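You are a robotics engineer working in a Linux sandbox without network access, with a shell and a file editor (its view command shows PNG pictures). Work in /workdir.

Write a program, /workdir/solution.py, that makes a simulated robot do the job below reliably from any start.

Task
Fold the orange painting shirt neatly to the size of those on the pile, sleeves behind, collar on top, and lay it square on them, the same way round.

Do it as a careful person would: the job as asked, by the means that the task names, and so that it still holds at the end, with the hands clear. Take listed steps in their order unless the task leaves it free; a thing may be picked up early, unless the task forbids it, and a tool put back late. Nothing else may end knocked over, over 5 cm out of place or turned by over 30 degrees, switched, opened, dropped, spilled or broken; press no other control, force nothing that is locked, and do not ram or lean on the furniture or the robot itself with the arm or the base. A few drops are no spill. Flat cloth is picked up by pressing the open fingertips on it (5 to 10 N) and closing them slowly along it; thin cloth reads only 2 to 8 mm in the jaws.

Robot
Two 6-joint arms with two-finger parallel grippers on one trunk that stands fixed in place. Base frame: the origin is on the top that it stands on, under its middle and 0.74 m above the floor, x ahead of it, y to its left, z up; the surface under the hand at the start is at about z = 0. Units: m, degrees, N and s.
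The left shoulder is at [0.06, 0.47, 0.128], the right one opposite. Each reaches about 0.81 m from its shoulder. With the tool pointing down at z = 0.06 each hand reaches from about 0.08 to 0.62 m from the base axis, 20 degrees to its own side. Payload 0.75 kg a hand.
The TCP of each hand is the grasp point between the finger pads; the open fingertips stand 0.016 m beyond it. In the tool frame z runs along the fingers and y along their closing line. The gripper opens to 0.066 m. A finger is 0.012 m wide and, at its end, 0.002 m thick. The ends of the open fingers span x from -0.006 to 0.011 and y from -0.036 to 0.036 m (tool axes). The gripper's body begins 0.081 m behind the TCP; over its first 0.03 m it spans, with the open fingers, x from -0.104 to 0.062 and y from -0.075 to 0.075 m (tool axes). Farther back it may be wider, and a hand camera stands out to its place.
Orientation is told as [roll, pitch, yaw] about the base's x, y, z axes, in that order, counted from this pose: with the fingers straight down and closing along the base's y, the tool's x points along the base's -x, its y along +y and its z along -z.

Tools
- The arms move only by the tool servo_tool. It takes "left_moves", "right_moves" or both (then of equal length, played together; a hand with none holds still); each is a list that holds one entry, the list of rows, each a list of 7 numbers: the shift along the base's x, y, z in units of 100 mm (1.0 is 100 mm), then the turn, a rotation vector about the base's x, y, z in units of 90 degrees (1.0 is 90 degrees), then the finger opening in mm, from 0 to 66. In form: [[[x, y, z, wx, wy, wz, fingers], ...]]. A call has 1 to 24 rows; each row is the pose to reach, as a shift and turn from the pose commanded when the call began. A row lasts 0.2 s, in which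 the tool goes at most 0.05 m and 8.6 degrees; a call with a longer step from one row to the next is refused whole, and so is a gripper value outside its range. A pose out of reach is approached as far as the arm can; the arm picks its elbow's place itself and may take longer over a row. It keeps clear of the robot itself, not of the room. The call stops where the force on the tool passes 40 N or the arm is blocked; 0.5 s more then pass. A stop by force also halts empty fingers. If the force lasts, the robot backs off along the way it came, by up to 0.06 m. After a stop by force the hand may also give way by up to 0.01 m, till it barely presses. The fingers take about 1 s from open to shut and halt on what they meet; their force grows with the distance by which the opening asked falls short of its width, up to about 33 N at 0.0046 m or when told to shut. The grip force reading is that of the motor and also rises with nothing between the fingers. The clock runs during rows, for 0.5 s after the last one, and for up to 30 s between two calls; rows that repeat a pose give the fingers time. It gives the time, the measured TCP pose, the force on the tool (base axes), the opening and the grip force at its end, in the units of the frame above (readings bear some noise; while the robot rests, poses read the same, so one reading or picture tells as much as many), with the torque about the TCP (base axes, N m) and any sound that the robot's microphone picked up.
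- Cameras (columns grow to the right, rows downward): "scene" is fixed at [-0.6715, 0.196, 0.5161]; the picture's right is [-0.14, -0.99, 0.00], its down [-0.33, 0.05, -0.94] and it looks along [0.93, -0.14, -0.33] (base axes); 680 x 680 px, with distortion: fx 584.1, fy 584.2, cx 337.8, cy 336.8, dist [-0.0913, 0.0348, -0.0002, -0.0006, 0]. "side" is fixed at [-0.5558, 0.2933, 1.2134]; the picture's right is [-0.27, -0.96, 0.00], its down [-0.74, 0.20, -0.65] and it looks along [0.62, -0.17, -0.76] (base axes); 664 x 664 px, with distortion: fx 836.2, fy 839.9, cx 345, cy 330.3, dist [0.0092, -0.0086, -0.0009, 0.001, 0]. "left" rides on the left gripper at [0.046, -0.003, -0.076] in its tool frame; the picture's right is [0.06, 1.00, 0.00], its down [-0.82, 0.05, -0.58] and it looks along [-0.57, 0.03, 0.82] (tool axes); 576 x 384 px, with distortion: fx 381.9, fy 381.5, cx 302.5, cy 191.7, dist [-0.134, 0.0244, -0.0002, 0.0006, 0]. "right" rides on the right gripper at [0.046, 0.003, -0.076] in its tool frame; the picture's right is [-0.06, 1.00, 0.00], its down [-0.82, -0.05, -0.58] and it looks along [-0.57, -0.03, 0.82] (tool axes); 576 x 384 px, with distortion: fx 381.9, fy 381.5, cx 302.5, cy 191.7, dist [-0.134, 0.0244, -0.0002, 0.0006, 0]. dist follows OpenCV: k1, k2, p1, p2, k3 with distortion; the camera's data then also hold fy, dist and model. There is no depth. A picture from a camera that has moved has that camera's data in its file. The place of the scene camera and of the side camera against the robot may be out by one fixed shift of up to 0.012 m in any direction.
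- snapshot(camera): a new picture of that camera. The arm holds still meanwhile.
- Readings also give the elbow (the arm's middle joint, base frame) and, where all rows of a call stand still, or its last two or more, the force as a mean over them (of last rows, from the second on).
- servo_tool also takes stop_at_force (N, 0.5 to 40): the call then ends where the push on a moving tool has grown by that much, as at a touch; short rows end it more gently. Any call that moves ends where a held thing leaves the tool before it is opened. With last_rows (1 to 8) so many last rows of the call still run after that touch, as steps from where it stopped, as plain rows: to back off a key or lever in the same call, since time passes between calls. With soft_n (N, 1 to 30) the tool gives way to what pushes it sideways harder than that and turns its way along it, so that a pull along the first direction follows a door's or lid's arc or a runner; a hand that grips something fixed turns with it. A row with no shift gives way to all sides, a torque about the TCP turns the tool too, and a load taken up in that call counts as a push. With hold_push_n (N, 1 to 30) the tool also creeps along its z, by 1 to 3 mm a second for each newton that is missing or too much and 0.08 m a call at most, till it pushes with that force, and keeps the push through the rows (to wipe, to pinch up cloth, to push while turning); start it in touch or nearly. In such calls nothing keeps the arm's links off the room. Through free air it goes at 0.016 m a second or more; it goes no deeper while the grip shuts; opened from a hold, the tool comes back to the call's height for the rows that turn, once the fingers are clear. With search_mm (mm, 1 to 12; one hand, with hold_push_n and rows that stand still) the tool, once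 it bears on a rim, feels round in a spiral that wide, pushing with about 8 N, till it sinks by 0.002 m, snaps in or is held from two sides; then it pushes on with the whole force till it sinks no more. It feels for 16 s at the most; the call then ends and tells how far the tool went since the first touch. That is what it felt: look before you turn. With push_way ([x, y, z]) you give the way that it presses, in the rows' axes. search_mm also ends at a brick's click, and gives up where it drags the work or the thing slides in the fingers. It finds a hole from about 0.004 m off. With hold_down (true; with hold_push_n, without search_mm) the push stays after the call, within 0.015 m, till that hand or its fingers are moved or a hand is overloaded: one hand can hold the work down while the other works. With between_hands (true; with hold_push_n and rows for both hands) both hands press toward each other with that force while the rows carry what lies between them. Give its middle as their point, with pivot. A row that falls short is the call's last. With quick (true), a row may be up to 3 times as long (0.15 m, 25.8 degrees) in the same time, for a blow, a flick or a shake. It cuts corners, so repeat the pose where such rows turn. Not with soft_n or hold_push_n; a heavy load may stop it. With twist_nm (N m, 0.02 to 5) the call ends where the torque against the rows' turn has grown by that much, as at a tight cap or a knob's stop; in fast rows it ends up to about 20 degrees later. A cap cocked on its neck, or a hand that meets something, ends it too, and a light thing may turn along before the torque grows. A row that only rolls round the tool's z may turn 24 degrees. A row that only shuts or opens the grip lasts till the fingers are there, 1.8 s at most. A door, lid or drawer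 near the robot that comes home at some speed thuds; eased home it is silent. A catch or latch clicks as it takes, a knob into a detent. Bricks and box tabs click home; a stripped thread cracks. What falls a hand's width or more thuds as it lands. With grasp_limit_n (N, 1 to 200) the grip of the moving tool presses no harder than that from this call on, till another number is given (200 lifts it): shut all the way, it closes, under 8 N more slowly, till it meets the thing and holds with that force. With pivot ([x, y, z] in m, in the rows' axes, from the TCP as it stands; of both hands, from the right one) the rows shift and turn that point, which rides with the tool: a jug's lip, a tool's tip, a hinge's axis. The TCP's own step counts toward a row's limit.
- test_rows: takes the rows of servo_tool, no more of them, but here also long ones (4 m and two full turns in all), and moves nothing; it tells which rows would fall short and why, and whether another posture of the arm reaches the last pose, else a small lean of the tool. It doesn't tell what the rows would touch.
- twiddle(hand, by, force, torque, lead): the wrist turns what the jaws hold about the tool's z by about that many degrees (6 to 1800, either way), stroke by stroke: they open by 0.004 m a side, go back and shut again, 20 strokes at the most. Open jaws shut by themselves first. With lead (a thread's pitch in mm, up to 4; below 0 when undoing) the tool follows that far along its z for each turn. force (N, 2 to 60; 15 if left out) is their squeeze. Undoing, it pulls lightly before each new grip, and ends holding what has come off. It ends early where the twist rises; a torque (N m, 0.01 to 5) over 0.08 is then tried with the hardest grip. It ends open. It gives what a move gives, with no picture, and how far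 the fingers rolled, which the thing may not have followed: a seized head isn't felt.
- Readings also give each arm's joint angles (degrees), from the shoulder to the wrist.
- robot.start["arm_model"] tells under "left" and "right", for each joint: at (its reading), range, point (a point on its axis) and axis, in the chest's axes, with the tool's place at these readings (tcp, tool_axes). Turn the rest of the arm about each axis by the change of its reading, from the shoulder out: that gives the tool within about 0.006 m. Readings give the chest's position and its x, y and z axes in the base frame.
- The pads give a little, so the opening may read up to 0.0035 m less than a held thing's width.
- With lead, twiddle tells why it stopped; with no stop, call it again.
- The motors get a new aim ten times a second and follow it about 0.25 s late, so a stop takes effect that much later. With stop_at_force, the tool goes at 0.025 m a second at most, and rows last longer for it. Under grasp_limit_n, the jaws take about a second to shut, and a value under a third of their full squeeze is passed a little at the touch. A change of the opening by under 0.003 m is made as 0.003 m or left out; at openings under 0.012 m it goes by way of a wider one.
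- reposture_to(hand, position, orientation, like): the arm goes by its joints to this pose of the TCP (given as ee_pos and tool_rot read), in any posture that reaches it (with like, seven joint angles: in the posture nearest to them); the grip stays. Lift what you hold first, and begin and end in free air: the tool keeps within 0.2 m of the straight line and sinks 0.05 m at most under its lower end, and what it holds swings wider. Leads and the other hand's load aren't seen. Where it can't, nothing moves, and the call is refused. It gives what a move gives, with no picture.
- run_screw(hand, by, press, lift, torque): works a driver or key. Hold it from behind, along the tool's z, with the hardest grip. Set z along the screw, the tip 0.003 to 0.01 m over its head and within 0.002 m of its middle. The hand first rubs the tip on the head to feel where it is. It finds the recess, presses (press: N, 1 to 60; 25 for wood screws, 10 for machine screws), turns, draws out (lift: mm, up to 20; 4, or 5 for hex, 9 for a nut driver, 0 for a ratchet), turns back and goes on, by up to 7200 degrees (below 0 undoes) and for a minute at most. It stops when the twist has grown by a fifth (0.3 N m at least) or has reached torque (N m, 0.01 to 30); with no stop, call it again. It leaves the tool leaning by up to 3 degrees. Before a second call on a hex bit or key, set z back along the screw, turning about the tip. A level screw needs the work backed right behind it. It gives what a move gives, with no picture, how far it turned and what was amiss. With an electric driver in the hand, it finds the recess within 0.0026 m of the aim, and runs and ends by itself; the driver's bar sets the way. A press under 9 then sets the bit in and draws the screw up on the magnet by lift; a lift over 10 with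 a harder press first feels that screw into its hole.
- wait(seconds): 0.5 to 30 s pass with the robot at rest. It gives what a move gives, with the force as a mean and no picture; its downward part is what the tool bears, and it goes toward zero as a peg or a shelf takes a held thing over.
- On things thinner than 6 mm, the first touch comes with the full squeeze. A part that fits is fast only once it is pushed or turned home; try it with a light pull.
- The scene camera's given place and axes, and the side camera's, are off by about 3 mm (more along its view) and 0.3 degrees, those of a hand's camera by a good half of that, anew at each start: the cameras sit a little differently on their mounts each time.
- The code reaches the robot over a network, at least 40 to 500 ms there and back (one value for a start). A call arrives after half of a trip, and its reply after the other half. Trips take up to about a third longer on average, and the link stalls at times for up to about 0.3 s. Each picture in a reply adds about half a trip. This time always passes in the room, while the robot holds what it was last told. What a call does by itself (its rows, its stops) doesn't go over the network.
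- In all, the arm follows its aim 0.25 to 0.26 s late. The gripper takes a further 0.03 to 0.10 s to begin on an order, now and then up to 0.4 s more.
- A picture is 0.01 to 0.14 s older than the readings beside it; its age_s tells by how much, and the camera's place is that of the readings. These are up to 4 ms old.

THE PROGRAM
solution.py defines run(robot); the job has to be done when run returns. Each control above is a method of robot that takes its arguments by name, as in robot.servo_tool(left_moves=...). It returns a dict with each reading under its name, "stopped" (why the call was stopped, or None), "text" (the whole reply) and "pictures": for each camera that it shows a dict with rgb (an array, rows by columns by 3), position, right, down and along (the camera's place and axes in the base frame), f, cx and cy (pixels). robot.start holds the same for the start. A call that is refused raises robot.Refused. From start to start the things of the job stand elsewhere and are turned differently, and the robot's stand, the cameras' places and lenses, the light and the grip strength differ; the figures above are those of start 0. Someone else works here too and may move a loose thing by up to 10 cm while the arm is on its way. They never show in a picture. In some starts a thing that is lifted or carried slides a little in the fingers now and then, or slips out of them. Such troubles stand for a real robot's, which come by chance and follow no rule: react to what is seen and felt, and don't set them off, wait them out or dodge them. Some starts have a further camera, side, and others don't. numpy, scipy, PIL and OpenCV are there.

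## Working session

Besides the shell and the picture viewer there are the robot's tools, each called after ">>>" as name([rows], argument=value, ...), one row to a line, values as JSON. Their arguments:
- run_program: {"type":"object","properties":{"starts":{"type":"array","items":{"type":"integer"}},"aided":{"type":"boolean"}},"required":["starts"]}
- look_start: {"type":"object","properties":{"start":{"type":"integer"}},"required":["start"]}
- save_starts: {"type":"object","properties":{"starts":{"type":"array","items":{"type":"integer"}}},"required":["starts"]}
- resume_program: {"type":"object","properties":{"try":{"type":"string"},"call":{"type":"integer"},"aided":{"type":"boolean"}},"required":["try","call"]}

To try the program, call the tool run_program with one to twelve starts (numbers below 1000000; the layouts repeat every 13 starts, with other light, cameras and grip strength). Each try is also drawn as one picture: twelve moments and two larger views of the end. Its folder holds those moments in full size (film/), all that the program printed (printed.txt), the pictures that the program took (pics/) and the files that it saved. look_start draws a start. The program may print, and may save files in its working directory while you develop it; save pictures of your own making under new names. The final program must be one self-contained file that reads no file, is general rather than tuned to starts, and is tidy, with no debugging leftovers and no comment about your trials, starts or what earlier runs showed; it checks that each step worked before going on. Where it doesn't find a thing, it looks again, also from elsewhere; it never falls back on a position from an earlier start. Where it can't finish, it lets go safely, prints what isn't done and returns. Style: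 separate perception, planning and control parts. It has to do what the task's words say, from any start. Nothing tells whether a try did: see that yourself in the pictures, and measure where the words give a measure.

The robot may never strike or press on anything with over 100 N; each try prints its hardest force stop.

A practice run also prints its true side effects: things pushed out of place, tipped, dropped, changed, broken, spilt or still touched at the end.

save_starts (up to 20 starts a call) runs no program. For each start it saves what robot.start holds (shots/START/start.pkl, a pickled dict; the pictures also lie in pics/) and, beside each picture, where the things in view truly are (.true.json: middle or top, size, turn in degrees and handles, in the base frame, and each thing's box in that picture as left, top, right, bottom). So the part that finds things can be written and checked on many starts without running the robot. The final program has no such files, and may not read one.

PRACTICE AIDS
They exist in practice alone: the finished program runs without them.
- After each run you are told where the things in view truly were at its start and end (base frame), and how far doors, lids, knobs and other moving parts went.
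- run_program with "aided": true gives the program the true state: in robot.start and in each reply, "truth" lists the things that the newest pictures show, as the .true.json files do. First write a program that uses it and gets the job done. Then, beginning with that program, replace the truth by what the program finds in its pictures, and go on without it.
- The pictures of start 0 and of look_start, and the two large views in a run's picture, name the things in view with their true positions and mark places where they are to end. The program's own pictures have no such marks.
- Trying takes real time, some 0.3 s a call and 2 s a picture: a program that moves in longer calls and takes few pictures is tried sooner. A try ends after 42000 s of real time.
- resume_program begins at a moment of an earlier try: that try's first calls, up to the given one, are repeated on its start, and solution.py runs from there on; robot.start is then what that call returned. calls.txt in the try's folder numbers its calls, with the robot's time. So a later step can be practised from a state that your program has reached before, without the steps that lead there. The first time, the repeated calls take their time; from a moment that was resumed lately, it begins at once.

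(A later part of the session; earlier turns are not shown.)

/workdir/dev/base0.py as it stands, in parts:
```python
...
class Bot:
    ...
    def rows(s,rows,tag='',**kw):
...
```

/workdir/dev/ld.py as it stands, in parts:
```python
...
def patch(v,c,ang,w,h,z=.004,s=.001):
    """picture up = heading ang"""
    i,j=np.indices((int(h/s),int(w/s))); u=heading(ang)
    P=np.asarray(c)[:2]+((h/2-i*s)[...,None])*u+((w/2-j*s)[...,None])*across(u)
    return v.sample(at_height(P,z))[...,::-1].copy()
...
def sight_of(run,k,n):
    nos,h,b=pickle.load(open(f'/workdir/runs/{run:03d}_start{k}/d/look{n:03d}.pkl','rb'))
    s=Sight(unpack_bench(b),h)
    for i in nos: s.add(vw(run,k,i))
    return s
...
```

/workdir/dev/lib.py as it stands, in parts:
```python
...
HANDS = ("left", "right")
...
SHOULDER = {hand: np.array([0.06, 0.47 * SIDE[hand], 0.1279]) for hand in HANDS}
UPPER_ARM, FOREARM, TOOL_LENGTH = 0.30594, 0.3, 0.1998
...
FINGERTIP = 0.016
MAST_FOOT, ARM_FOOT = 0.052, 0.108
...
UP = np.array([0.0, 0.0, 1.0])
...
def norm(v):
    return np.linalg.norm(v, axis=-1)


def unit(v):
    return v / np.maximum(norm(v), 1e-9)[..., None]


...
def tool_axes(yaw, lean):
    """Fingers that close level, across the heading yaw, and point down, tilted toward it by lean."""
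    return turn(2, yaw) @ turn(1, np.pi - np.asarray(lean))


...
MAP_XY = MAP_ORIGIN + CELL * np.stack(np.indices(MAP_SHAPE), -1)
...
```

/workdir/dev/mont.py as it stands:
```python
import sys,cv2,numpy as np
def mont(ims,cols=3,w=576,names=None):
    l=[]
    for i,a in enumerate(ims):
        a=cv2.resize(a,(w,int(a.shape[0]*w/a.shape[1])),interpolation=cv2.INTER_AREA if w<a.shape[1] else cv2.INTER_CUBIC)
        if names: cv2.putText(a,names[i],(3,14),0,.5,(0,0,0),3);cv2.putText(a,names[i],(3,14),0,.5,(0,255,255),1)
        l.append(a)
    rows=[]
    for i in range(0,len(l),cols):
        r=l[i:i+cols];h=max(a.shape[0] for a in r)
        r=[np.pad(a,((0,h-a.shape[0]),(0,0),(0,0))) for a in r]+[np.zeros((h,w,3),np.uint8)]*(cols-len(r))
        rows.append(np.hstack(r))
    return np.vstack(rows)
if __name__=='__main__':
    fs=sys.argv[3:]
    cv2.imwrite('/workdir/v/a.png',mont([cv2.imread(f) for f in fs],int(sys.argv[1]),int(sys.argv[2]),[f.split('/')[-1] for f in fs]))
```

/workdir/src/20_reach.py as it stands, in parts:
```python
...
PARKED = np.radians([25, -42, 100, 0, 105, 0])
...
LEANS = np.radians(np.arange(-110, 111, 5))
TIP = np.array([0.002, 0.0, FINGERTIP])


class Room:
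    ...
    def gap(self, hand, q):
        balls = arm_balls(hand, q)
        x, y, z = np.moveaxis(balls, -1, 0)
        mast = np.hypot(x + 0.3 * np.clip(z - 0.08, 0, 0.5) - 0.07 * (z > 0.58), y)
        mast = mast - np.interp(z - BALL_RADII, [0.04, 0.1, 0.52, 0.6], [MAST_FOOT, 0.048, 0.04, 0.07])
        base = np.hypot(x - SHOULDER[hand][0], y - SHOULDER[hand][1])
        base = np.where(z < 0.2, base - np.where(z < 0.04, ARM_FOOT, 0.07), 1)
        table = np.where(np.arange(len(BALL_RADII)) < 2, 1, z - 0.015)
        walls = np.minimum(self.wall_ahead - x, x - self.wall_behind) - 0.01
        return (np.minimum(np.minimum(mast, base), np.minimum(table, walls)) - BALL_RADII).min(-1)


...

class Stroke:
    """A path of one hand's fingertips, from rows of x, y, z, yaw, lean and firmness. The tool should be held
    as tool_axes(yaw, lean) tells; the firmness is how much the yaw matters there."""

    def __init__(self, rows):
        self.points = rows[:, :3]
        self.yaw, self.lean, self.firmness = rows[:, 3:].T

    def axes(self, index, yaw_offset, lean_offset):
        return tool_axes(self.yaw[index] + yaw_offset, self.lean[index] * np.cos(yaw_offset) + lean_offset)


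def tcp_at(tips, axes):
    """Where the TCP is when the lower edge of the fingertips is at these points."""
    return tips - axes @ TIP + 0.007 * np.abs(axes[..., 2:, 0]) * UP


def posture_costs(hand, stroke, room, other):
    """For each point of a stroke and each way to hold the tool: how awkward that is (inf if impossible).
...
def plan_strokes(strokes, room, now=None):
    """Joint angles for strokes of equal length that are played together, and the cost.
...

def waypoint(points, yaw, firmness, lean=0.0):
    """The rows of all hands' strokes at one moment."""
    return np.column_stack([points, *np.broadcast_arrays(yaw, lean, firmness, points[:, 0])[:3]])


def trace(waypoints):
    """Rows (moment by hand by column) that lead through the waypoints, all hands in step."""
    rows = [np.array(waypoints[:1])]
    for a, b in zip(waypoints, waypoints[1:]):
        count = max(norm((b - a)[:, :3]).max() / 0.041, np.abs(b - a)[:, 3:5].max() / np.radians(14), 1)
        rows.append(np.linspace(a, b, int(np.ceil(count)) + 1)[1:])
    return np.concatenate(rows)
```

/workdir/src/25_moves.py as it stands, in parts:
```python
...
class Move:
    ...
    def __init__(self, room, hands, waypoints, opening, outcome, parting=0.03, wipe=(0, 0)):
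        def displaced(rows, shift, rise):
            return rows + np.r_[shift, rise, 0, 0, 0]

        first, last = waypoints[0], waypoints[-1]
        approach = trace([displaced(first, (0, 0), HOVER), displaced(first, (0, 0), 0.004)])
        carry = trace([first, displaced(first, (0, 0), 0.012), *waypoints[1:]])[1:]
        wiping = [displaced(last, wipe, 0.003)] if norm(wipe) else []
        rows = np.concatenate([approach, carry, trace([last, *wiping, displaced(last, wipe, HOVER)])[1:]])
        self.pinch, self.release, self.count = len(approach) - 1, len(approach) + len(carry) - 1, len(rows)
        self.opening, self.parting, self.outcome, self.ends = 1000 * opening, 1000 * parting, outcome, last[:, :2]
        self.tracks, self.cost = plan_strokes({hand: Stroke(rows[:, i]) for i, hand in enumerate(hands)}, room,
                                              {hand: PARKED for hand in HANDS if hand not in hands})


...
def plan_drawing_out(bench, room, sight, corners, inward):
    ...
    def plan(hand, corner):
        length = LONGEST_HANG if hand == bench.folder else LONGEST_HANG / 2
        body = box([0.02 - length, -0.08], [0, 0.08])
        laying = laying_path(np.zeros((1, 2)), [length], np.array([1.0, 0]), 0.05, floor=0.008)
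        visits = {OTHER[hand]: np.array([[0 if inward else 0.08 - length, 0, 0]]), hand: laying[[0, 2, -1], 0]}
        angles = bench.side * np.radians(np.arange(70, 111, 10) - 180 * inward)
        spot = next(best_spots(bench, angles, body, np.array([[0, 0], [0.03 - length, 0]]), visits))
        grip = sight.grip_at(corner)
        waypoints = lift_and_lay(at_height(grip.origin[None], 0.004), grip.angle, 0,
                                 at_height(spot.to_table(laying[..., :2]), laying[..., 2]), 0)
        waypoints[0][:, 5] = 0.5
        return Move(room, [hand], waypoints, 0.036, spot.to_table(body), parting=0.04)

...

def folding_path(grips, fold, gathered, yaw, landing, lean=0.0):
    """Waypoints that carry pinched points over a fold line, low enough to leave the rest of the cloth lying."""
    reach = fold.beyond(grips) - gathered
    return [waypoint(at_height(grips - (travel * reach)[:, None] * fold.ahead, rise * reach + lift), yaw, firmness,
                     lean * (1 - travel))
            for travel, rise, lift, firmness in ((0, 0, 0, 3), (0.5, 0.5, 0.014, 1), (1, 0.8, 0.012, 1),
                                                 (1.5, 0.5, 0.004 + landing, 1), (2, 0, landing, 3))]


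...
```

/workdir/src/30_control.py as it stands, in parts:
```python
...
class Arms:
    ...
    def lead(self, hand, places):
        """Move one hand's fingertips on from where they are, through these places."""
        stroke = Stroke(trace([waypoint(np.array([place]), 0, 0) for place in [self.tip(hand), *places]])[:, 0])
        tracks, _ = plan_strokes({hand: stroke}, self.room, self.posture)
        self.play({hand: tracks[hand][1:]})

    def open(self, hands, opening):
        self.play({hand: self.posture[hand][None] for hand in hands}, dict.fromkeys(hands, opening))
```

```bash
cd /workdir && cat dev/hooks.py dev/x2.py dev/fake.py dev/fakeall.sh dev/build.sh dev/ld.py dev/seq.py dev/sum.sh dev/py dev/x3.py dev/x_common.py
```

```text
# ---------------- dev hooks
import pickle, time, os, re, traceback
np.set_printoptions(precision=4, suppress=True, linewidth=220)
class Dev:
    calls=0; truth=None; state={}; f=None; t0=time.time()
def log(*a):
    if Dev.f is None: Dev.f=open('log.txt','a')
    print(*a,file=Dev.f,flush=True)
def shirt_truth():
    return next((t for t in Dev.truth or [] if 'painting' in t['name']),None)
def start_no(): return int(re.search(r'start(\d+)',os.getcwd()).group(1))
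class Proxy:
    def __init__(s,r): s.r=r; s.start=r.start; s.Refused=r.Refused; Dev.truth=r.start.get('truth')
    def __getattr__(s,n):
        def f(**k):
            o=getattr(s.r,n)(**k); Dev.calls+=1
            if o.get('truth') and any('painting' in t['name'] for t in o['truth']): Dev.truth=o['truth']
            return o
        return f
def save_state(arms):
    d={k:v for k,v in arms.__dict__.items() if k not in('robot','room')}; d['room']=dict(arms.room.__dict__)
    pickle.dump((d,Dev.state),open(f'd/st{Dev.calls:03d}.pkl','wb'))
def load_arms(robot,path):
    d,Dev.state=pickle.load(open(path,'rb')); a=Arms.__new__(Arms); a.__dict__.update(d); a.room=Room(); a.room.__dict__.update(d['room']); a.robot=robot
    Dev.calls=int(re.search(r'st(\d+)\.pkl',path).group(1)); return a
_send,_view=Arms.send,Arms.view
def send(self,tracks,openings,quick):
    try: _send(self,tracks,openings,quick)
    finally:
        o=self.reply
        x=[l for l in o['text'].split('\n') if not l.startswith(('left_','right_','clock','chest','left joints','right joints'))]
        for h in tracks:
            log(f"#{Dev.calls} t={o['clock']:.1f} r={time.time()-Dev.t0:.0f} {h[0]} n={len(tracks[h])}{'q' if quick else ''} tip",self.tip(h).round(3),'err',((self.tip(h,True)-self.tip(h))*1e3).round(1),'q',np.degrees(self.posture[h]).round().astype(int),'F',o[h+'_wrist_force'],'w',round(o[h+'_grip_width']*1e3,1),o[h+'_finger_force'],o['stopped'] or '',x or '')
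        save_state(self)
def view(self,camera):
    v=_view(self,camera); d=dict(v.__dict__); d['rgb']=cv2.imencode('.png',v.rgb)[1]; d['truth']=Dev.truth
    pickle.dump(d,open(f'd/v{Dev.calls:03d}_{camera}.pkl','wb')); t=shirt_truth(); v.no=Dev.calls
    log(f'#{Dev.calls} view {camera}',*([t['own_corners'],t['neck'],t['lies_open'],t['top_z']] if t else []))
    if hasattr(self,'mount'): save_state(self)
    return v
Arms.send,Arms.view=send,view
def show(rgb,name,marks=(),polys=()):
    a=cv2.resize(rgb,None,fx=2,fy=2,interpolation=cv2.INTER_LINEAR)
    for p in polys: cv2.polylines(a,[np.int32(to_cells(p)[:,::-1]*2+1)],True,(0,255,0),1)
    for m in marks: cv2.circle(a,tuple(np.int32(to_cells(m)[::-1]*2+1).tolist()),4,(0,255,255),-1)
    cv2.imwrite(f'm{Dev.calls:03d}_{name}.jpg',a[::-1,::-1,::-1])
def lie_polys(lie):
    m=lie.depth(MAP_XY)>0
    P=lie.place(around(PATTERN,.004))
    for f in lie.folds: P=np.where(f.beyond(P)[:,None]>0,f.mirror(P),P)
    return [P]
def draw(rgb,marks=(),polys=(),cloth=None,half=.33,z=2):
    a=cv2.resize(rgb,None,fx=z,fy=z,interpolation=cv2.INTER_LINEAR)
    for p in polys: cv2.polylines(a,[np.int32(to_cells(p)[:,::-1]*z+z/2)],True,(0,255,0),1)
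    for m in marks: cv2.circle(a,tuple(np.int32(to_cells(m)[::-1]*z+z/2).tolist()),4,(0,255,255),-1)
    if cloth is not None:
        P=MAP_XY[cloth]; c=np.int32(to_cells((P.min(0)+P.max(0))/2)*z); n=int(half/CELL*z)
        a=np.pad(a,((n,n),(n,n),(0,0)))[c[0]:c[0]+2*n,c[1]:c[1]+2*n]
    return np.ascontiguousarray(a[::-1,::-1,::-1])
os.makedirs('d',exist_ok=True) if 'runs' in os.getcwd() else None

def VAR(name,options,salt=0):
    """balanced choice by start number"""
    import zlib
    k=STARTS.index(start_no()) if start_no() in STARTS else start_no()%12
    p=np.random.default_rng(zlib.crc32(name.encode())+salt).permutation(12); v=options[p[k]%len(options)]; log('VAR',name,v); return v
STARTS=[]; LIMIT=5400
class TimeUp(Exception): pass
def note(sight,name,lie=None,marks=(),polys=()):
    cv2.imwrite(f'm{Dev.calls:03d}_{name}.jpg',draw(sight.rgb,marks,(lie_polys(lie) if lie else [])+list(polys),sight.cloth))
    if lie: log('LIE',name,'misfit',round(lie.misfit(sight)*1e3,1),'lack',round(lie.lack(sight).max()*1e3),lie.frame.origin,round(np.degrees(lie.frame.angle)),'strain',lie.strain.round(3),'folds',len(lie.folds),'print',sight.petals.sum())
_look,_act,_co,_settle,_lg=Job.look,Job.act,Arms.carry_out,Job.settle_in,Job.let_go
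def look(self,*a,**k):
    s=_look(self,*a,**k); Dev.state.update(bench=self.bench,expected=self.expected); save_state(self.arms)
    pickle.dump(([v.no for v in s.views],s.height,pack_bench(self.bench)),open(f'd/look{Dev.calls:03d}.pkl','wb')); return s
def pack_bench(b): p=b.pile; return {**b.__dict__,'pile':(p.frame.origin,p.frame.angle,p.height,p.tail,p.width)}
def unpack_bench(d):
    b=Bench.__new__(Bench); b.__dict__.update(d); p=d['pile']; b.pile=Pile(Frame(*p[:2]),*p[2:]); return b
def save_state(arms):
    d={k:v for k,v in arms.__dict__.items() if k not in('robot','room')}; d['room']=dict(arms.room.__dict__)
    st=dict(Dev.state)
    if 'bench' in st: st['bench']=pack_bench(st['bench'])
    pickle.dump((d,st),open(f'd/st{Dev.calls:03d}.pkl','wb'))
_mi=Move.__init__
def mi(self,*a,**k):
    self.name=[f.name for f in traceback.extract_stack() if f.name.startswith('plan_')][0][5:]; self.waypoints=a[2]
    try: _mi(self,*a,**k)
    except Trouble as e: log('noplan',self.name,e); raise
Move.__init__=mi
def co(self,move,*a):
    if time.time()-Dev.t0>LIMIT: raise TimeUp()
    log('MOVE',move.name,round(move.cost,2),move.count,'from',move.waypoints[0][:,:3].round(3).tolist(),'to',move.waypoints[-1][:,:3].round(3).tolist(),a)
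    r=_co(self,move,*a); log('held',r); Dev.last=move; return r
Arms.carry_out=co
def settle(self):
    _settle(self); b=self.bench; p=b.pile
    log('BENCH',b.back,b.front,b.walls,b.folder,p.corners().mean(0),np.degrees(p.frame.angle),p.height,p.tail,p.width,{h:np.degrees(e[:6]).round(1) for h,e in self.arms.errors.items()})
def lg(self): log('LETGO',traceback.format_exc().split('\n')[-2]); _lg(self)
Job.look,Job.settle_in,Job.let_go=look,settle,lg
_pc=posture_costs
def posture_costs(hand,stroke,room,other):
    c,q=_pc(hand,stroke,room,other); bad=np.nonzero(~np.isfinite(c).any((1,2)))[0]
    if len(bad): log('blocked',hand,type(other).__name__,bad,stroke.points[bad[0]].round(3))
    return c,q

_ch=Unfolding.choose
def ch(self,sight,lie):
    F=find_flanks(sight); t=shirt_truth()
    def err(f):
        if not t: return -1
        C=np.array(t['own_corners'])[:,:2]; return round(1e3*min(max(norm(f.hem-C[i]),norm(f.cuff-C[j])) for i,j in((0,3),(1,2))))
    log('STATE',self.stage,'misfit',round(lie.misfit(sight)*1e3,1),'lack',round(lie.lack(sight).max()*1e3),'print',sight.petals.sum(),'flanks',[(round(f.doubt*1e3),err(f)) for f in F[:3]])
    marks=[];name='none'
    try:
        r=_ch(self,sight,lie); marks=r[1].waypoints[0][:,:2]; name=r[1].name[:4]; return r
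    finally:
        if 'runs' in os.getcwd(): note(sight,name+(f'{F[0].doubt*1e3:.0f}' if F else ''),None,marks,lie_polys(lie) if lie.misfit(sight)<.02 else [])
Unfolding.choose=ch
_pi=Arms.pinch
def pi(self,hands,push):
    try: _pi(self,hands,push)
    finally:
        o=self.reply
        for h in hands: log(f"#{Dev.calls} t={o['clock']:.1f} PINCH {h[0]}",self.tip(h,True).round(4),'aim',self.tip(h).round(4),'F',o[h+'_wrist_force'],'w',round(o[h+'_grip_width']*1e3,1),o[h+'_finger_force'],o['stopped'] or '')
Arms.pinch=pi

STARTS=[13,14,15,16,18,19,20,21,22,23,24,25]; LIMIT=4800
def plan_half(bench,room,sight,lie,kind):
    mid=np.mean([lie.in_pattern(lie.place([.4,0])-f.beyond(lie.place([.4,0]))*f.ahead)[1] for f in lie.folds])
    ang=lie.folds[0].angle+wrap(lie.folds[1].angle+np.pi-lie.folds[0].angle)/2+np.pi/2; ang=lie.frame.angle+wrap(ang-lie.frame.angle,np.pi)
    fold=Frame(lie.place([.206,0]),ang); log('mid',mid)
    s,op,g,yaw={'a36':(.412,.036,.018,ang+np.pi/2),'a60':(.395,.06,.03,ang+np.pi/2),'x40':(.41,.036,0,ang),'x38':(.385,.04,0,ang)}[kind]
    w=folding_path(lie.place([[s,mid]]),fold,g,yaw,np.array([.03]))
    for r in w[1:-1]: r[:,2]*=RISE
    return Move(room,[bench.folder],w,op,lie.place(box([-.03,-.1],[.22,.1])),op,-.0*fold.ahead)
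def plan_transfer(bench,room,chest,tail,kind,floor):
    pile=bench.pile; L=tail+FLOWER_TO_COLLAR
    g,way,op,yaw={'fold':([[-tail+.022,0]],[-1,0],.054,np.pi/2),'foldx':([[-tail+.028,0]],[-1,0],.05,0),
      'fold2':([[-tail+.022,.06],[-tail+.022,-.06]],[-1,0],.054,np.pi/2),'collar2':([[.125,.062],[.125,-.062]],[1,0],.054,np.pi/2),
      'side':([[.065,.065]],[0,1],.06,0)}[kind]
    g=np.array(g,float); way=np.array(way,float); twist=wrap(pile.frame.angle-chest.angle); hands=[bench.stacker]
    if kind=='side' and bench.side*pile.frame.to_table(g)[0,1]>bench.side*pile.frame.to_table(g*[1,-1])[0,1]: g*=[1,-1]; way*=-1
    if len(g)==2:
        hands=[bench.folder,bench.stacker]; g=g[np.argsort(-bench.side*pile.frame.to_table(g)[:,1])]
    ga=0 if kind=='foldx' else op/2
    body=box([-tail,-.09],[FLOWER_TO_COLLAR,.09]); e=g-way*ga*.5
    lay=laying_path(e,e@way-(body@way).min(),way,.04,pile.height+.008); lay=at_height(pile.frame.to_table(lay[...,:2]),lay[...,2])
    w=lift_and_lay(at_height(chest.to_table(g),floor),chest.angle+yaw,twist,lay,2 if len(g)==1 else .12)
    return Move(room,hands,w,op,pile.corners(),op)
def top_of(job,poly,h,name):
    used={}
    for i in range(2):
        v=job.view_of(at_height(MAP_XY[depth_inside(polygon_mask(hull(poly)))>-.02],h),used)
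        c=find_chest(v,h,poly.mean(0)); m=Frame(poly.mean(0),0)
        cv2.imwrite(f'm{Dev.calls:03d}_{name}.jpg',v.sample(at_height(m.to_table(lattice([-.2,-.2],[.2,.2],.0008)),h))[::-1,::-1,::-1])
        if c: break
    size=c and measure_top(v,c,h); log('TOP',name,c and (c.origin,np.degrees(c.angle),job.bench.pile.frame.to_local(c.origin),np.degrees(wrap(c.angle-job.bench.pile.frame.angle))),size); job.arms.view('side')
    return c,size
def run(robot):
    global IRONING,RISE
    IRONING=VAR('iron',[0,.03]); RISE=VAR('rise',[1,.6])
    half=VAR('half',['a36','a60','x40','x38']); tr=VAR('tr',[('fold','foldx'),('foldx','fold'),('fold2','side'),('collar2','fold'),('side','fold'),('fold','side')])
    job=Job(Proxy(robot)); job.settle_in(); bench,room=job.bench,job.arms.room
    for attempt in range(5):
        try:
            sight,lie=job.spread(); note(sight,'flat',lie)
            for sign in (-bench.side,bench.side):
                fold=side_fold(lie,sign,.182)
                if not job.act(plan_side_fold(bench,room,sight,lie,sign,fold)): raise Trouble('missed')
                sight=job.look(.008); lie=Lie(lie.frame,lie.folds+[fold],lie.strain).refined(sight).refined(sight); note(sight,'side',lie)
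                log('halfwidths',[(-f.beyond(lie.place([[0,0],[.42,0]]))-FOLD_LOSS).round(3) for f in lie.folds])
            job.arms.view('side')
            m=plan_half(bench,room,sight,lie,half); job.act(m)
            c,size=top_of(job,m.outcome,.022,'packet')
            for kind,floor in zip(tr,(.008,bench.pile.height+.016)):
                if not c: break
                for kk in (kind,'fold','foldx','side'):
                    try: m=plan_transfer(bench,room,c,min(size[0],.08) if size else .05,kk,floor); break
                    except Trouble: pass
                log('TRANSFER',kk); job.act(m); c,size=top_of(job,m.outcome,.06,'piled')
            return
        except Trouble: job.let_go()
        except TimeUp: return
"""kinematic stand-in for the robot with painted pictures and scripted cloth, to catch crashes before a run"""
import sys,os,pickle,json,numpy as np,shutil,cv2,glob,time
from scipy.spatial.transform import Rotation as Ro
k=int(sys.argv[1]); st=pickle.load(open(f'/workdir/shots/{k}/start.pkl','rb')); T=[t for f in glob.glob(f'/workdir/shots/{k}/pics/*.true.json')+glob.glob(f'/workdir/shots/{k+13}/pics/*.true.json') for t in json.load(open(f))['things']]
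d=f'/tmp/runs/fake_start{k}'; shutil.rmtree(d,ignore_errors=True); os.makedirs(d); os.chdir(d)
sys.path.insert(0,'/workdir'); import solution as S
from solution import Frame,box,heading,norm,at_height
p=max([t for t in T if 'folded' in t['name']],key=lambda t:t['centre'][2]); a=np.radians(p['yaw']+90); PILE=Frame(np.array(p['centre'][:2])-.0645*heading(a),a)
heap=np.array([t for t in T if 'painting' in t['name']][0]['centre'][:2]); side=-np.sign(p['centre'][1])
front={1:.6,7:.59,2:.455,5:.4,6:.47,11:.46,12:.4}.get(k%13,.645)
def fill(im,P,c): cv2.fillPoly(im,[np.int32((S.to_cells(P)[:,::-1]*2+.5)*8)],c,cv2.LINE_AA,3)
OR=(190,95,55,255)
def flower(im,f,cut=-.056):
    fill(im,f.to_table(box([cut,-.06],[.056,.06])),(225,220,205,255)); t=np.arange(16)*np.pi/8
    fill(im,f.to_table(heading(t)*np.tile([.047,.027],8)[:,None]),(80,85,158,255)); fill(im,f.to_table(heading(t)*.011),(230,170,40,255))
base=np.full((980,1320,4),(195,195,185,255),np.uint8)
fill(base,box([front,-1],[1,1]),(150,143,140,255) if side>0 else (60,58,55,255)); fill(base,box([-1,-1],[front-.7,1]),(150,143,140,255) if side<0 else (60,58,55,255))
top=np.zeros_like(base); fill(top,PILE.to_table(box([-.04,-.089],[.173,.089])),OR); flower(top,PILE,-.04)
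class W: last=None; im=None; frame=None; folds=[]; n=0; h=.036
def world():
    m=getattr(S.Dev,'last',None)
    if W.im is not None and m is W.last: return W.im
    W.last=m; W.im=im=base.copy()
    def paint(lie): im[cv2.resize((lie.depth(S.MAP_XY)>0).astype(np.uint8),None,fx=2,fy=2)>0]=OR
    if m is None: t=np.arange(9)*.7; fill(im,heap+heading(t+k)*np.array([.13,.09,.1,.08,.11,.09,.1,.11,.08])[:,None],OR)
    elif m.name=='drawing_out':
        o=m.outcome; f=Frame((o[1]+o[2])/2,S.bearing(o[1]-o[0])); fill(im,f.to_table([[.01,0],[-.15,.07],[-.38,.06],[-.46,0],[-.36,-.07],[-.15,-.07]]),OR)
    elif m.name=='stretching':
        A,B=m.waypoints[-1][:,:2]; n=S.unit((A+B)/2-m.outcome.mean(0)); sg=np.sign(S.across(A-B)@n)
        n=sg*S.unit(S.across(A-B)); h,c=S.HEM_CORNER*[1,-sg],S.CUFF_TOP*[1,sg]; ang=S.bearing(A-B)-S.bearing(c-h); paint(S.Lie(Frame(Frame(B,ang).to_table(-h),ang),[Frame(A+.006*n,S.bearing(n))]))
    elif m.name=='spreading':
        o=m.outcome; W.frame=Frame((o[0]+o[-1])/2,S.bearing(o[8]-(o[0]+o[-1])/2)); W.folds=[]; paint(S.Lie(W.frame)); W.n+=1
        if W.n==1: flower(im,Frame(W.frame.to_table([.267,0]),W.frame.angle))
    elif m.name=='side_fold':
        sg=np.sign(W.frame.to_local(m.waypoints[0][0,:2])[1]); W.folds.append(S.side_fold(S.Lie(W.frame),sg,.182)); paint(S.Lie(W.frame,W.folds))
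    elif m.name.startswith('half'):
        f=Frame(W.frame.to_table([.145,0]),W.frame.angle+np.pi); fill(im,f.to_table(box([-.055,-.09],[.165,.09])),OR); flower(im,f,-.055)
    else: W.h=.06
    return im
RAYS={}
def render(p):
    key=p['rgb'].shape
    if key not in RAYS:
        px=np.stack(np.meshgrid(np.arange(key[1]),np.arange(key[0])),-1).reshape(-1,1,2).astype(np.float32)
        u=cv2.undistortPoints(px,np.array([[p['f'],0,p['cx']],[0,p['fy'],p['cy']],[0,0,1]]),np.array(p['dist'],float)); RAYS[key]=at_height(u.reshape(*key[:2],2),1)
    r=RAYS[key]@np.array([p['right'],p['down'],p['along']]); c=np.array(p['position']); w=world()
    def at(im,z): return cv2.remap(im,np.float32(S.to_cells(c+r*((z-c[2])/np.minimum(r[...,2:],-1e-3)))[...,::-1]*2+.5),None,cv2.INTER_LINEAR,borderMode=cv2.BORDER_REPLICATE)
    a,b=at(w,.002),at(top,W.h); return np.where(b[...,3:]>250,b[...,:3],a[...,:3])
class R:
    start=st; Refused=ValueError; t=0
    P={h:np.array(st[h+'_ee_pos']) for h in S.HANDS}; A={h:Ro.from_euler('xyz',st[h+'_tool_rot'],degrees=True).as_matrix()@S.TOOL_DOWN for h in S.HANDS}
    P0=dict(P);A0=dict(A);last={k:v for k,v in st.items() if k!='pictures'}; rng=np.random.default_rng(k)
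    def servo_tool(s,**k):
        o=dict(s.last); o['stopped']=None; cut=None
        shut=[h for h in S.HANDS if h+'_moves' in k and k[h+'_moves'][0][0][6]==0 and o[h+'_grip_width']>0]
        if shut and s.rng.random()<float(os.environ.get('SLIP',0)): cut=1+s.rng.integers(sum(r[6]==0 for r in k[shut[0]+'_moves'][0]))
        for h in S.HANDS:
            if h+'_moves' in k:
                r=np.array(k[h+'_moves'][0]);n=len(r);assert n<=24 and np.isfinite(r).all() and 0<=r[:,6].min() and r[:,6].max()<=66
                z=np.vstack([np.zeros(7),r]); f=3 if k.get('quick') else 1; Q=Ro.from_rotvec(z[:,3:6]*np.pi/2)
                assert norm(np.diff(z[:,:3],axis=0)).max()<=.5*f and (Q[1:]*Q[:-1].inv()).magnitude().max()<np.radians(8.6*f)
                r=r[:cut]; s.P[h]=s.P[h]+r[-1,:3]/10; s.A[h]=Ro.from_rotvec(r[-1,3:6]*np.pi/2).as_matrix()@s.A[h]
                q=S.joints_for(h,s.P[h],s.A[h])[0]
                o[h+'_ee_pos']=s.P[h];o[h+'_tool_rot']=Ro.from_matrix(s.A[h]@S.TOOL_DOWN).as_euler('xyz',degrees=True);o[h+'_grip_width']=max(r[-1,6]/1e3,.003)
        if cut: o['stopped']='slip'; o[shut[s.rng.integers(len(shut))]+'_grip_width']=0.
        s.t+=n*.2+.8;o['clock']=s.t;s.last=o;return o
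    def reposture_to(s,**k): return s.last
    def snapshot(s,camera):
        p=dict(st['pictures'][camera]);s.t+=.2
        if camera in s.P:
            M=s.A[camera]@s.A0[camera].T;p['position']=s.P[camera]+M@(p['position']-s.P0[camera])
            for a in('right','down','along'):p[a]=M@p[a]
            p['rgb']=render(p)
        return {'pictures':{camera:p}}
S.LIMIT=int(os.environ.get('LIMIT',70))
S.sag=lambda hand,q: 0*q
t=time.time(); S.run(R()); print(k,'ok',round(time.time()-t))
#!/bin/bash
export OMP_NUM_THREADS=1 OPENBLAS_NUM_THREADS=1
cd /workdir; echo ${@:-0 1 2 3 4 5 6 7 8 9 10 11 12} | xargs -n1 -P2 python3 dev/fake.py 2>&1 | tail -40 | tr '\n' ';' | sed 's/; /\n /g'; echo
#!/bin/bash
cd /workdir
if [ $# = 0 ]; then cat src/*.py > solution.py; else cat src/*.py dev/hooks.py "$@" > solution.py; fi
cat src/*.py dev/hooks.py > dev/lib.py
python3 -m py_compile solution.py && echo built; date
import sys,glob,pickle,os
sys.path.insert(0,'/workdir/dev')
from lib import *
from mont import mont
def ldv(f):
    d=pickle.load(open(f,'rb')); v=View.__new__(View); v.__dict__.update(d); v.rgb=cv2.imdecode(d['rgb'],1); return v
def vw(run,k,n): return ldv(glob.glob(f'/workdir/runs/{run:03d}_start{k}/d/v{n:03d}_*.pkl')[0])
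def patch(v,c,ang,w,h,z=.004,s=.001):
    """picture up = heading ang"""
    i,j=np.indices((int(h/s),int(w/s))); u=heading(ang)
    P=np.asarray(c)[:2]+((h/2-i*s)[...,None])*u+((w/2-j*s)[...,None])*across(u)
    return v.sample(at_height(P,z))[...,::-1].copy()
def grid(a,step=50):
    a=a.copy(); a[::step,::3]=(0,255,255); a[::3,::step]=(0,255,255); return a
def sight_of(run,k,n):
    nos,h,b=pickle.load(open(f'/workdir/runs/{run:03d}_start{k}/d/look{n:03d}.pkl','rb'))
    s=Sight(unpack_bench(b),h)
    for i in nos: s.add(vw(run,k,i))
    return s
def looks(run):
    import re
    return sorted((int(re.search(r'start(\d+)',f).group(1)),int(re.search(r'look(\d+)',f).group(1))) for f in glob.glob(f'/workdir/runs/{run:03d}_start*/d/look*.pkl'))
def cached(run):
    """(k,n,sight,truth) for all looks"""
    import zlib
    out=[]; os.makedirs('/tmp/c',exist_ok=True)
    for k,n in looks(run):
        f=f'/tmp/c/{run}_{k}_{n}.z'
        if not os.path.exists(f):
            s=sight_of(run,k,n); t=next((t for t in s.views[-1].truth or [] if 'painting' in t['name']),None)
            open(f,'wb').write(zlib.compress(pickle.dumps((s.rgb,s.quality.astype(np.float16),s.height,pack_bench(s.bench),t)),1))
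        rgb,q,h,b,t=pickle.loads(zlib.decompress(open(f,'rb').read()))
        s=Sight(unpack_bench(b),h); s.rgb=rgb; s.quality=q.astype(float); s.trace_cloth()
        yield k,n,s,t
import sys,glob,cv2,numpy as np
sys.path.insert(0,'/workdir/dev')
from mont import mont
run=int(sys.argv[1]); cols=int(sys.argv[2]); w=int(sys.argv[3]); out=[]
for k in sys.argv[4:]:
    fs=sorted(glob.glob(f'/workdir/runs/{run:03d}_start{k}/m*.jpg'))
    if fs: out.append(mont([cv2.imread(f) for f in fs],cols,w,[k+':'+f.split('/')[-1][1:-4] for f in fs]))
cv2.imwrite('/workdir/v/a.png',np.vstack(out))
#!/bin/bash
for d in /workdir/runs/$(printf %03d $1)_start*; do echo ${d##*start}: $(grep -h "^VAR\|^MOVE\|noplan\|LETGO\|TRANSFER\|held False" $d/log.txt | awk '{print $1=="MOVE"? substr($2,1,4) : ($1=="noplan"? "!" substr($2,1,4) : ($1=="VAR"? $2"="$3$4 : ($1=="held"? "MISS" : "["substr($0,index($0,":")+1,70)"]")))}' | tr '\n' ' ' | cut -c1-${2:-420}); done
#!/bin/bash
rm -f /workdir/v/a.png; PYTHONPATH=$PYTHONPATH:/workdir/dev exec python3 "$@"
def run(robot):
    robot=Proxy(robot); job=Job(robot); job.settle_in(); bench,room,arms=job.bench,job.arms.room,job.arms
    sight=job.look()
    free=(depth_inside(sight.cloth)<-.07)&(bench.clearance(MAP_XY)>.05)&(bench.on_table(MAP_XY)>.04)
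    def rep(name,o,hands):
        arms.reply=o
        x=[l for l in o['text'].split('\n') if not l.startswith(('left_','right_','clock','chest','left joints','right joints'))]
        for h in hands: log('  EXP',name,h[0],'t',round(o['clock'],1),'tipz',round(arms.tip(h,True)[2]*1e3,1),'F',o[h+'_wrist_force'],'w',round(o[h+'_grip_width']*1e3,1),o[h+'_finger_force'],o['stopped'],x,[k for k in o if not k.startswith(('left','right','chest'))])
    def still(hands,ops,**k): return robot.servo_tool(**{h+'_moves':[[[0,0,0,0,0,0,w] for w in ops]] for h in hands},**k)
    def anchor(h):
        p,a=arms.order[h]
        try: rep('anchor',robot.reposture_to(hand=h,position=p.tolist(),orientation=Rotation.from_matrix(a@TOOL_DOWN).as_euler('xyz',degrees=True).tolist(),like=arms.reply[h+'_joint angles']),[h])
        except robot.Refused as e: log('  EXP refused',e)
        log('  EXP err',(arms.tip(h,True)-arms.tip(h)).round(4))
    def trial(spots,mode,z=.006,lift=False):
        try: tr,_=plan_strokes({h:Stroke(np.array([[*p,zz,0,0,0] for zz in (.07,.035,z)])) for h,p in spots.items()},room)
        except Trouble: return
        log('EXP',mode,{h:round(float(norm(p-SHOULDER[h][:2])),2) for h,p in spots.items()})
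        H=list(spots); arms.take_up({h:t[0] for h,t in tr.items()},34); arms.play({h:t[1:] for h,t in tr.items()}); rep('down',arms.reply,H)
        if mode=='split':
            rep('push1',still(H,[34],hold_push_n=7),H); rep('push5',still(H,[34]*5,hold_push_n=7),H); rep('close',still(H,[0]),H)
        elif mode=='joint': rep('push+close',still(H,[34,34,34,0],hold_push_n=7),H)
        elif mode=='ramp': rep('push+ramp',still(H,[34,34,34,27,20,13,0],hold_push_n=7),H)
        elif mode=='slow': rep('push+slow',still(H,[34,34,0],hold_push_n=7,grasp_limit_n=30),H)
        for h in H: arms.opening[h]=0
        arms.play({h:t[1:2] for h,t in tr.items()}); rep('up35',arms.reply,H)
        arms.play({h:t[[1,0]] for h,t in tr.items()},dict.fromkeys(H,34))
        for h in H: anchor(h)
    def spot(h,r):
        P=MAP_XY[free]; P=P[(SIDE[h]*P[:,1]>.08)&(P[:,0]>.1)] if r<.55 else P[P[:,0]>.25]
        return P[np.argmin(np.abs(norm(P-SHOULDER[h][:2])-r)-.02*bench.clearance(P))]
    for spots,mode in (({'left':.23},'split'),({'right':.35},'split'),({'left':.62},'split'),({'left':.25,'right':.48},'joint'),({'left':.48,'right':.25},'ramp'),({'right':.62},'slow')):
        try: trial({h:spot(h,r) for h,r in spots.items()},mode)
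        except Trouble as e: log('EXP trouble',e); job.let_go()
    c,sh=sight.corners(); c=c[np.argsort(-sh)]
    for p,mode in zip(c,('joint','ramp','slow')):
        try: trial({bench.folder:sight.grip_at(p).origin},mode,.01)
        except Trouble as e: log('EXP trouble',e); job.let_go()

def calibrate(arms, flower):
    plans={h:calibration_postures(h,arms.mount[h],flower,arms.room,0) for h in HANDS}
    views=[]
    for i in range(8):
        arms.go({h:plans[h][i] for h in HANDS}); views+=[arms.view(h) for h in HANDS]
    t=time.time();errors,flower,good=fit_joint_errors(views,flower); arms.set_errors(errors)
    log('CAL',flower,len(good),{h:np.degrees(e).round(2) for h,e in errors.items()},time.time()-t)
    return flower,views
def survey(arms,targets,name,height=.5):
    m=Mosaic([])
    for h,xy in targets:
        o=OTHER[h]; q=overhead_posture(h,arms.mount[h],at_height(xy,0),height,arms.posture,arms.room)
        g={h:q}
        if arms.opening[o]>0: g[o]=np.r_[PARKED[:5],arms.posture[o][5]]
        arms.go(g,{k:OPEN for k in g}); m.add(arms.view(h))
    show(m.rgb,name); return m
def pinch(arms,strokes,width=30,press=.004,hover=.06):
    """strokes start at table level"""
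    still={h:arms.posture[h] for h in HANDS if h not in strokes and arms.opening[h]==0}
    tracks,cost=plan_strokes(strokes,arms.room,still); log('cost',cost)
    def at(h,dz):
        tcp,axes=tool_pose(h,tracks[h][0]); back=np.array([*axes[:2,2],0])*max(dz,0)*.5
        return joints_for(h,tcp+dz*UP-back,axes)[0]
    g={h:at(h,hover) for h in strokes}
    for h in HANDS:
        if h not in strokes and h not in still: g[h]=np.r_[PARKED[:5],arms.posture[h][5]]
    arms.go(g,{h:width for h in strokes})
    arms.play({h:np.array([at(h,z) for z in (.025,.008,-press,-press,-press,-press)]) for h in strokes},{h:[width]*4+[width/2,0] for h in strokes})
    return {h:t[1:] for h,t in tracks.items()}
def release(arms,hands,width=25,rise=.07):
    def at(h,dz):
        tcp,axes=tool_pose(h,arms.posture[h]); return arms.shifted(h,dz*UP-np.array([*axes[:2,2],0])*dz*.7)
    arms.play({h:np.array([at(h,z) for z in (0,.015,.04,rise)]) for h in hands},{h:width for h in hands})
```

View /workdir/start0/pics/000_side.png

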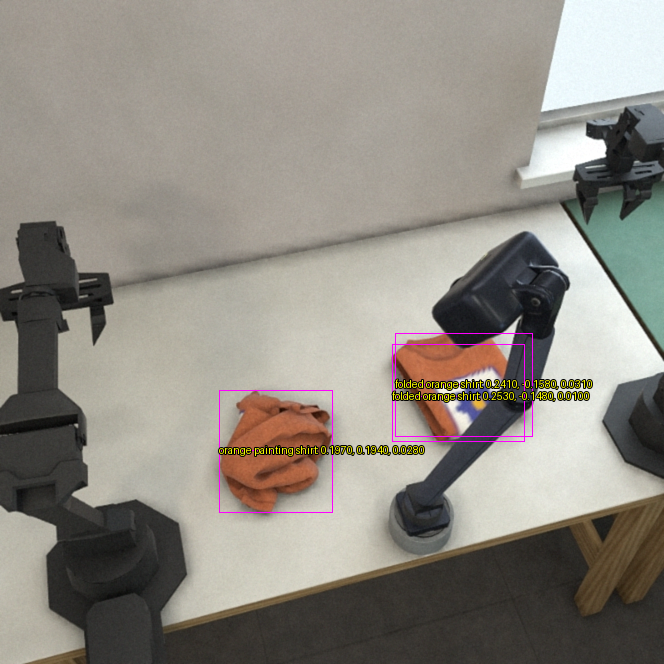

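```bash
cd /workdir && rm -rf /tmp/src_v3 && cp -r src /tmp/src_v3 && python3 - <<'E'
import re
def sub(f,a,b,n=1):
    s=open(f).read(); assert s.count(a)>=1,(f,a); open(f,'w').write(s.replace(a,b) if n==0 else s.replace(a,b,n))
f='src/20_reach.py'
s=open(f).read()
i,j=s.index('class Stroke:'),s.index('def tcp_at')
s=s[:i]+'''class Stroke:
    """A path of one hand's fingertips, from rows of x, y, z, the tool's yaw and how firmly that is to be kept.

    Up to the row of a pinch the fingers close level; after it the tool swings outward as far as the reach asks.
    """

    def __init__(self, hand, rows, pinch=-np.inf):
        self.points, self.yaw, self.firmness = rows[:, :3], rows[:, 3], rows[:, 4]
        reach, tool = self.points - SHOULDER[hand], TOOL_LENGTH + FINGERTIP
        kink = np.arccos(np.clip((norm(reach) ** 2 + tool ** 2 - EASY_SPAN ** 2) / (2 * tool * norm(reach)), -1, 0.9))
        swing = np.clip(np.arccos(-unit(reach)[:, 2]) - kink, 0, 1.3) * np.clip((np.arange(len(rows)) - pinch) / 4, 0, 1)
        self.swings = Rotation.from_rotvec(swing[:, None] * unit(np.cross(reach, UP))).as_matrix()

    def axes(self, index, twist, lean):
        return self.swings[index] @ tool_axes(self.yaw[index] + twist, lean)


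'''+s[j:]
s=s.replace("TIP = np.array([0.002, 0.0, FINGERTIP])\n","TIP = np.array([0.002, 0.0, FINGERTIP])\nEASY_SPAN = 0.58\n")
s=s.replace('''def waypoint(points, yaw, firmness, lean=0.0):''','''def waypoint(points, yaw, firmness):''')
s=s.replace("np.broadcast_arrays(yaw, lean, firmness, points[:, 0])[:3]","np.broadcast_arrays(yaw, firmness, points[:, 0])[:2]")
s=s.replace("np.abs(b - a)[:, 3:5].max()","np.abs(b - a)[:, 3].max()")
s=s.replace("base = np.where(z < 0.2, base - np.where(z < 0.04, ARM_FOOT, 0.07), 1)","base = np.where(z < 0.2, base - ARM_FOOT - 0.007, 1)")
open(f,'w').write(s)
f='src/25_moves.py'
sub(f,"np.r_[shift, rise, 0, 0, 0]","np.r_[shift, rise, 0, 0]")
sub(f,'''        self.tracks, self.cost = plan_strokes({hand: Stroke(rows[:, i]) for i, hand in enumerate(hands)}, room,
                                              {hand: PARKED for hand in HANDS if hand not in hands})''',
'''        strokes = {hand: Stroke(hand, rows[:, i], self.pinch) for i, hand in enumerate(hands)}
        self.tracks, self.cost = plan_strokes(strokes, room, {hand: PARKED for hand in HANDS if hand not in hands})''')
sub(f,"waypoints[0][:, 5] = 0.5","waypoints[0][:, 4] = 0.5")
sub(f,"def folding_path(grips, fold, gathered, yaw, landing, lean=0.0):","def folding_path(grips, fold, gathered, yaw, landing):")
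sub(f,'''rise * reach + lift), yaw, firmness,
                     lean * (1 - travel))''','''rise * reach + lift), yaw, firmness)''')
sub('src/30_control.py',"stroke = Stroke(trace(","stroke = Stroke(hand, trace(")
E
grep -n "meet the robot" -r runs/009_start*/log.txt | cut -c1-330 | head -12; grep -h "halfwidths\|^BENCH" runs/009_start*/log.txt | cut -c1-150
```

```text
runs/009_start15/log.txt:94:#65 t=137.3 r=1109 r n=2 tip [ 0.208 -0.402  0.04 ] err [0. 0. 0.] q [ 31 -26 150  -5  58 -58] F [-0.5, -0.8, 1.8] w 34.1 0.0  ["right hand out of reach, approached as far as the arm can: row 2 (row 2: the arm would meet the robot's body; short by 0.035 m and 0.0 degrees)"]
runs/009_start15/log.txt:95:#65 t=137.3 r=1109 l n=2 tip [0.197 0.049 0.005] err [0. 0. 0.] q [ 71  23  99   2  53 -19] F [0.2, -1.7, 1.4] w 34.1 0.0  ["right hand out of reach, approached as far as the arm can: row 2 (row 2: the arm would meet the robot's body; short by 0.035 m and 0.0 degrees)"]
runs/009_start24/log.txt:100:#68 t=155.0 r=1364 r n=19 tip [ 0.2   -0.419  0.013] err [0. 0. 0.] q [ 38 -17 152 -14  57 -40] F [0.4, 1.0, 2.7] w 4.5 5.5  ["right hand out of reach, approached as far as the arm can: row 15 (row 15: the arm would meet the robot's body; short by 0.011 m and 2.0 degrees)"]
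runs/009_start24/log.txt:101:#68 t=155.0 r=1364 l n=19 tip [0.128 0.058 0.013] err [0. 0. 0.] q [ 81  18 106   0  51  -2] F [-0.5, -1.8, 1.6] w 2.1 33.1  ["right hand out of reach, approached as far as the arm can: row 15 (row 15: the arm would meet the robot's body; short by 0.011 m and 2.0 degrees)"]
runs/009_start24/log.txt:199:#133 t=334.5 r=3502 l n=11q tip [ 0.135 -0.073  0.078] err [0. 0. 0.] q [82 38 59  0 78  1] F [-0.6, 5.1, -0.5] w 32.1 0.1  ["right hand out of reach, approached as far as the arm can: row 10 (row 10: the arm would meet the robot's body; short by 0.009 m and 3.0 degrees)"]
runs/009_start24/log.txt:200:#133 t=334.5 r=3502 r n=11q tip [ 0.193 -0.389  0.081] err [0. 0. 0.] q [ 48 -28 144 -12  73 -44] F [1.3, 1.3, 0.4] w 32.1 0.1  ["right hand out of reach, approached as far as the arm can: row 10 (row 10: the arm would meet the robot's body; short by 0.009 m and 3.0 degrees)"]
runs/009_start25/log.txt:184:#129 t=247.7 r=3015 r n=2 tip [ 0.213 -0.435  0.01 ] err [0. 0. 0.] q [ 41 -12 151 -23  59 -38] F [0.4, 0.2, 1.2] w 33.6 0.2  ["right hand out of reach, approached as far as the arm can: row 2 (row 2: the arm would meet the robot's body; short by 0.006 m and 0.0 degrees)"]
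runs/009_start25/log.txt:185:#129 t=247.7 r=3015 l n=2 tip [ 0.17  -0.011  0.004] err [0. 0. 0.] q [77 35 79  0 66 -8] F [0.5, -0.2, 1.3] w 33.9 0.0  ["right hand out of reach, approached as far as the arm can: row 2 (row 2: the arm would meet the robot's body; short by 0.006 m and 0.0 degrees)"]
BENCH -0.049 0.644 (np.float64(-0.249), np.float64(0.644)) left [ 0.2431 -0.1566] 6.590605488538158 0.03666485469438898 0.03999999999999992 0.189 {'le
BENCH -0.106 0.582 (np.float64(-0.306), np.float64(0.582)) left [ 0.1316 -0.2618] -8.343843354813922 0.036311592238854766 0.04199999999999992 0.1935 {
halfwidths [array([0.094, 0.096])]
halfwidths [array([0.103, 0.093]), array([0.082, 0.087])]
BENCH -0.238 0.45199999999999996 (np.float64(-0.238), np.float64(0.702)) right [0.2128 0.2512] 168.2605774583937 0.03614883672193356 0.043999999999999
BENCH -0.046000000000000006 0.644 (np.float64(-0.24600000000000002), np.float64(0.644)) left [ 0.2911 -0.2989] 26.778989255427177 0.034684714497232295
halfwidths [array([0.092, 0.09 ])]
halfwidths [array([0.096, 0.088]), array([0.086, 0.097])]
BENCH -0.258 0.401 (np.float64(-0.458), np.float64(0.651)) right [0.1506 0.2534] -145.03434576908748 0.03574414129531723 0.04199999999999992 0.2 {'lef
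BENCH -0.24000000000000002 0.45699999999999996 (np.float64(-0.24000000000000002), np.float64(0.707)) right [0.2275 0.2619] -176.59423447475785 0.03683
halfwidths [array([0.091, 0.101])]
halfwidths [array([0.095, 0.098]), array([0.092, 0.094])]
BENCH -0.099 0.594 (np.float64(-0.29900000000000004), np.float64(0.594)) left [ 0.1949 -0.235 ] 10.83458532632771 0.03672095436630712 0.04149999999999
halfwidths [array([0.083, 0.095])]
halfwidths [array([0.095, 0.095]), array([0.09, 0.1 ])]
BENCH -0.04500000000000001 0.644 (np.float64(-0.24500000000000002), np.float64(0.644)) left [ 0.2873 -0.2718] 12.61690767378434 0.03758976550434624 0.
halfwidths [array([0.096, 0.092])]
halfwidths [array([0.092, 0.088]), array([0.103, 0.102])]
BENCH -0.053000000000000005 0.636 (np.float64(-0.253), np.float64(0.636)) left [ 0.2724 -0.2963] -18.049849726105275 0.03437942036835463 0.04330999999
halfwidths [array([0.088, 0.095])]
halfwidths [array([0.093, 0.098]), array([0.079, 0.08 ])]
BENCH -0.052 0.64 (np.float64(-0.252), np.float64(0.64)) left [ 0.2101 -0.2464] 29.724402120266628 0.03560143549542535 0.03999999999999992 0.1895 {'le
halfwidths [array([0.097, 0.094])]
halfwidths [array([0.111, 0.091]), array([0.078, 0.098])]
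BENCH -0.24399999999999997 0.4479999999999999 (np.float64(-0.24399999999999997), np.float64(0.698)) right [0.1541 0.2079] 168.1952925866229 0.03493995
halfwidths [array([0.098, 0.103])]
BENCH -0.258 0.399 (np.float64(-0.458), np.float64(0.649)) right [0.1005 0.2213] -150.63010235083908 0.03503905010474612 0.04199999999999992 0.196 {'l
```

```bash
cd /workdir && ls runs/009_start19/d | tr '\n' ' ' | grep -o "look[0-9]*" | tr '\n' ' '; echo; sed -n '122,132p' runs/009_start19/calls.txt | cut -c1-120; for k in 16 20 22 23 14; do echo $k: $(ls runs/009_start$k/m*side.jpg | xargs -n1 basename); done; dev/py - <<'E'
from ld import *
ims=[];names=[]
for k in (19,16,20,22,23,14):
    f=sorted(glob.glob(f'/workdir/runs/009_start{k}/m*side.jpg'))[-1]; n=int(f.split('/m')[-1][:3])
    s=sight_of(9,k,n); c=MAP_XY[s.cloth].mean(0)
    ims.append(patch(s.views[0],c,0,.5,.26,.008,.0008)); names.append(f'{k}:{n} {len(s.views)}')
cv2.imwrite('/workdir/v/a.png',mont(ims,2,625,names))
E
```

```text
look040 look051 look062 look075 look089 look103 look115 look127 
122 255.2 s servo_tool
123 255.3 s snapshot
124 258.3 s servo_tool
125 258.4 s snapshot
126 260.2 s servo_tool
127 260.3 s snapshot
128 260.9 s snapshot
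129 264.6 s servo_tool
130 265.4 s reposture_to
131 266.4 s servo_tool
132 270.0 s servo_tool
16: m131_side.jpg m143_side.jpg
20: m120_side.jpg m132_side.jpg
22: m159_side.jpg m173_side.jpg
23: m183_side.jpg m195_side.jpg
14: m207_side.jpg m221_side.jpg
```

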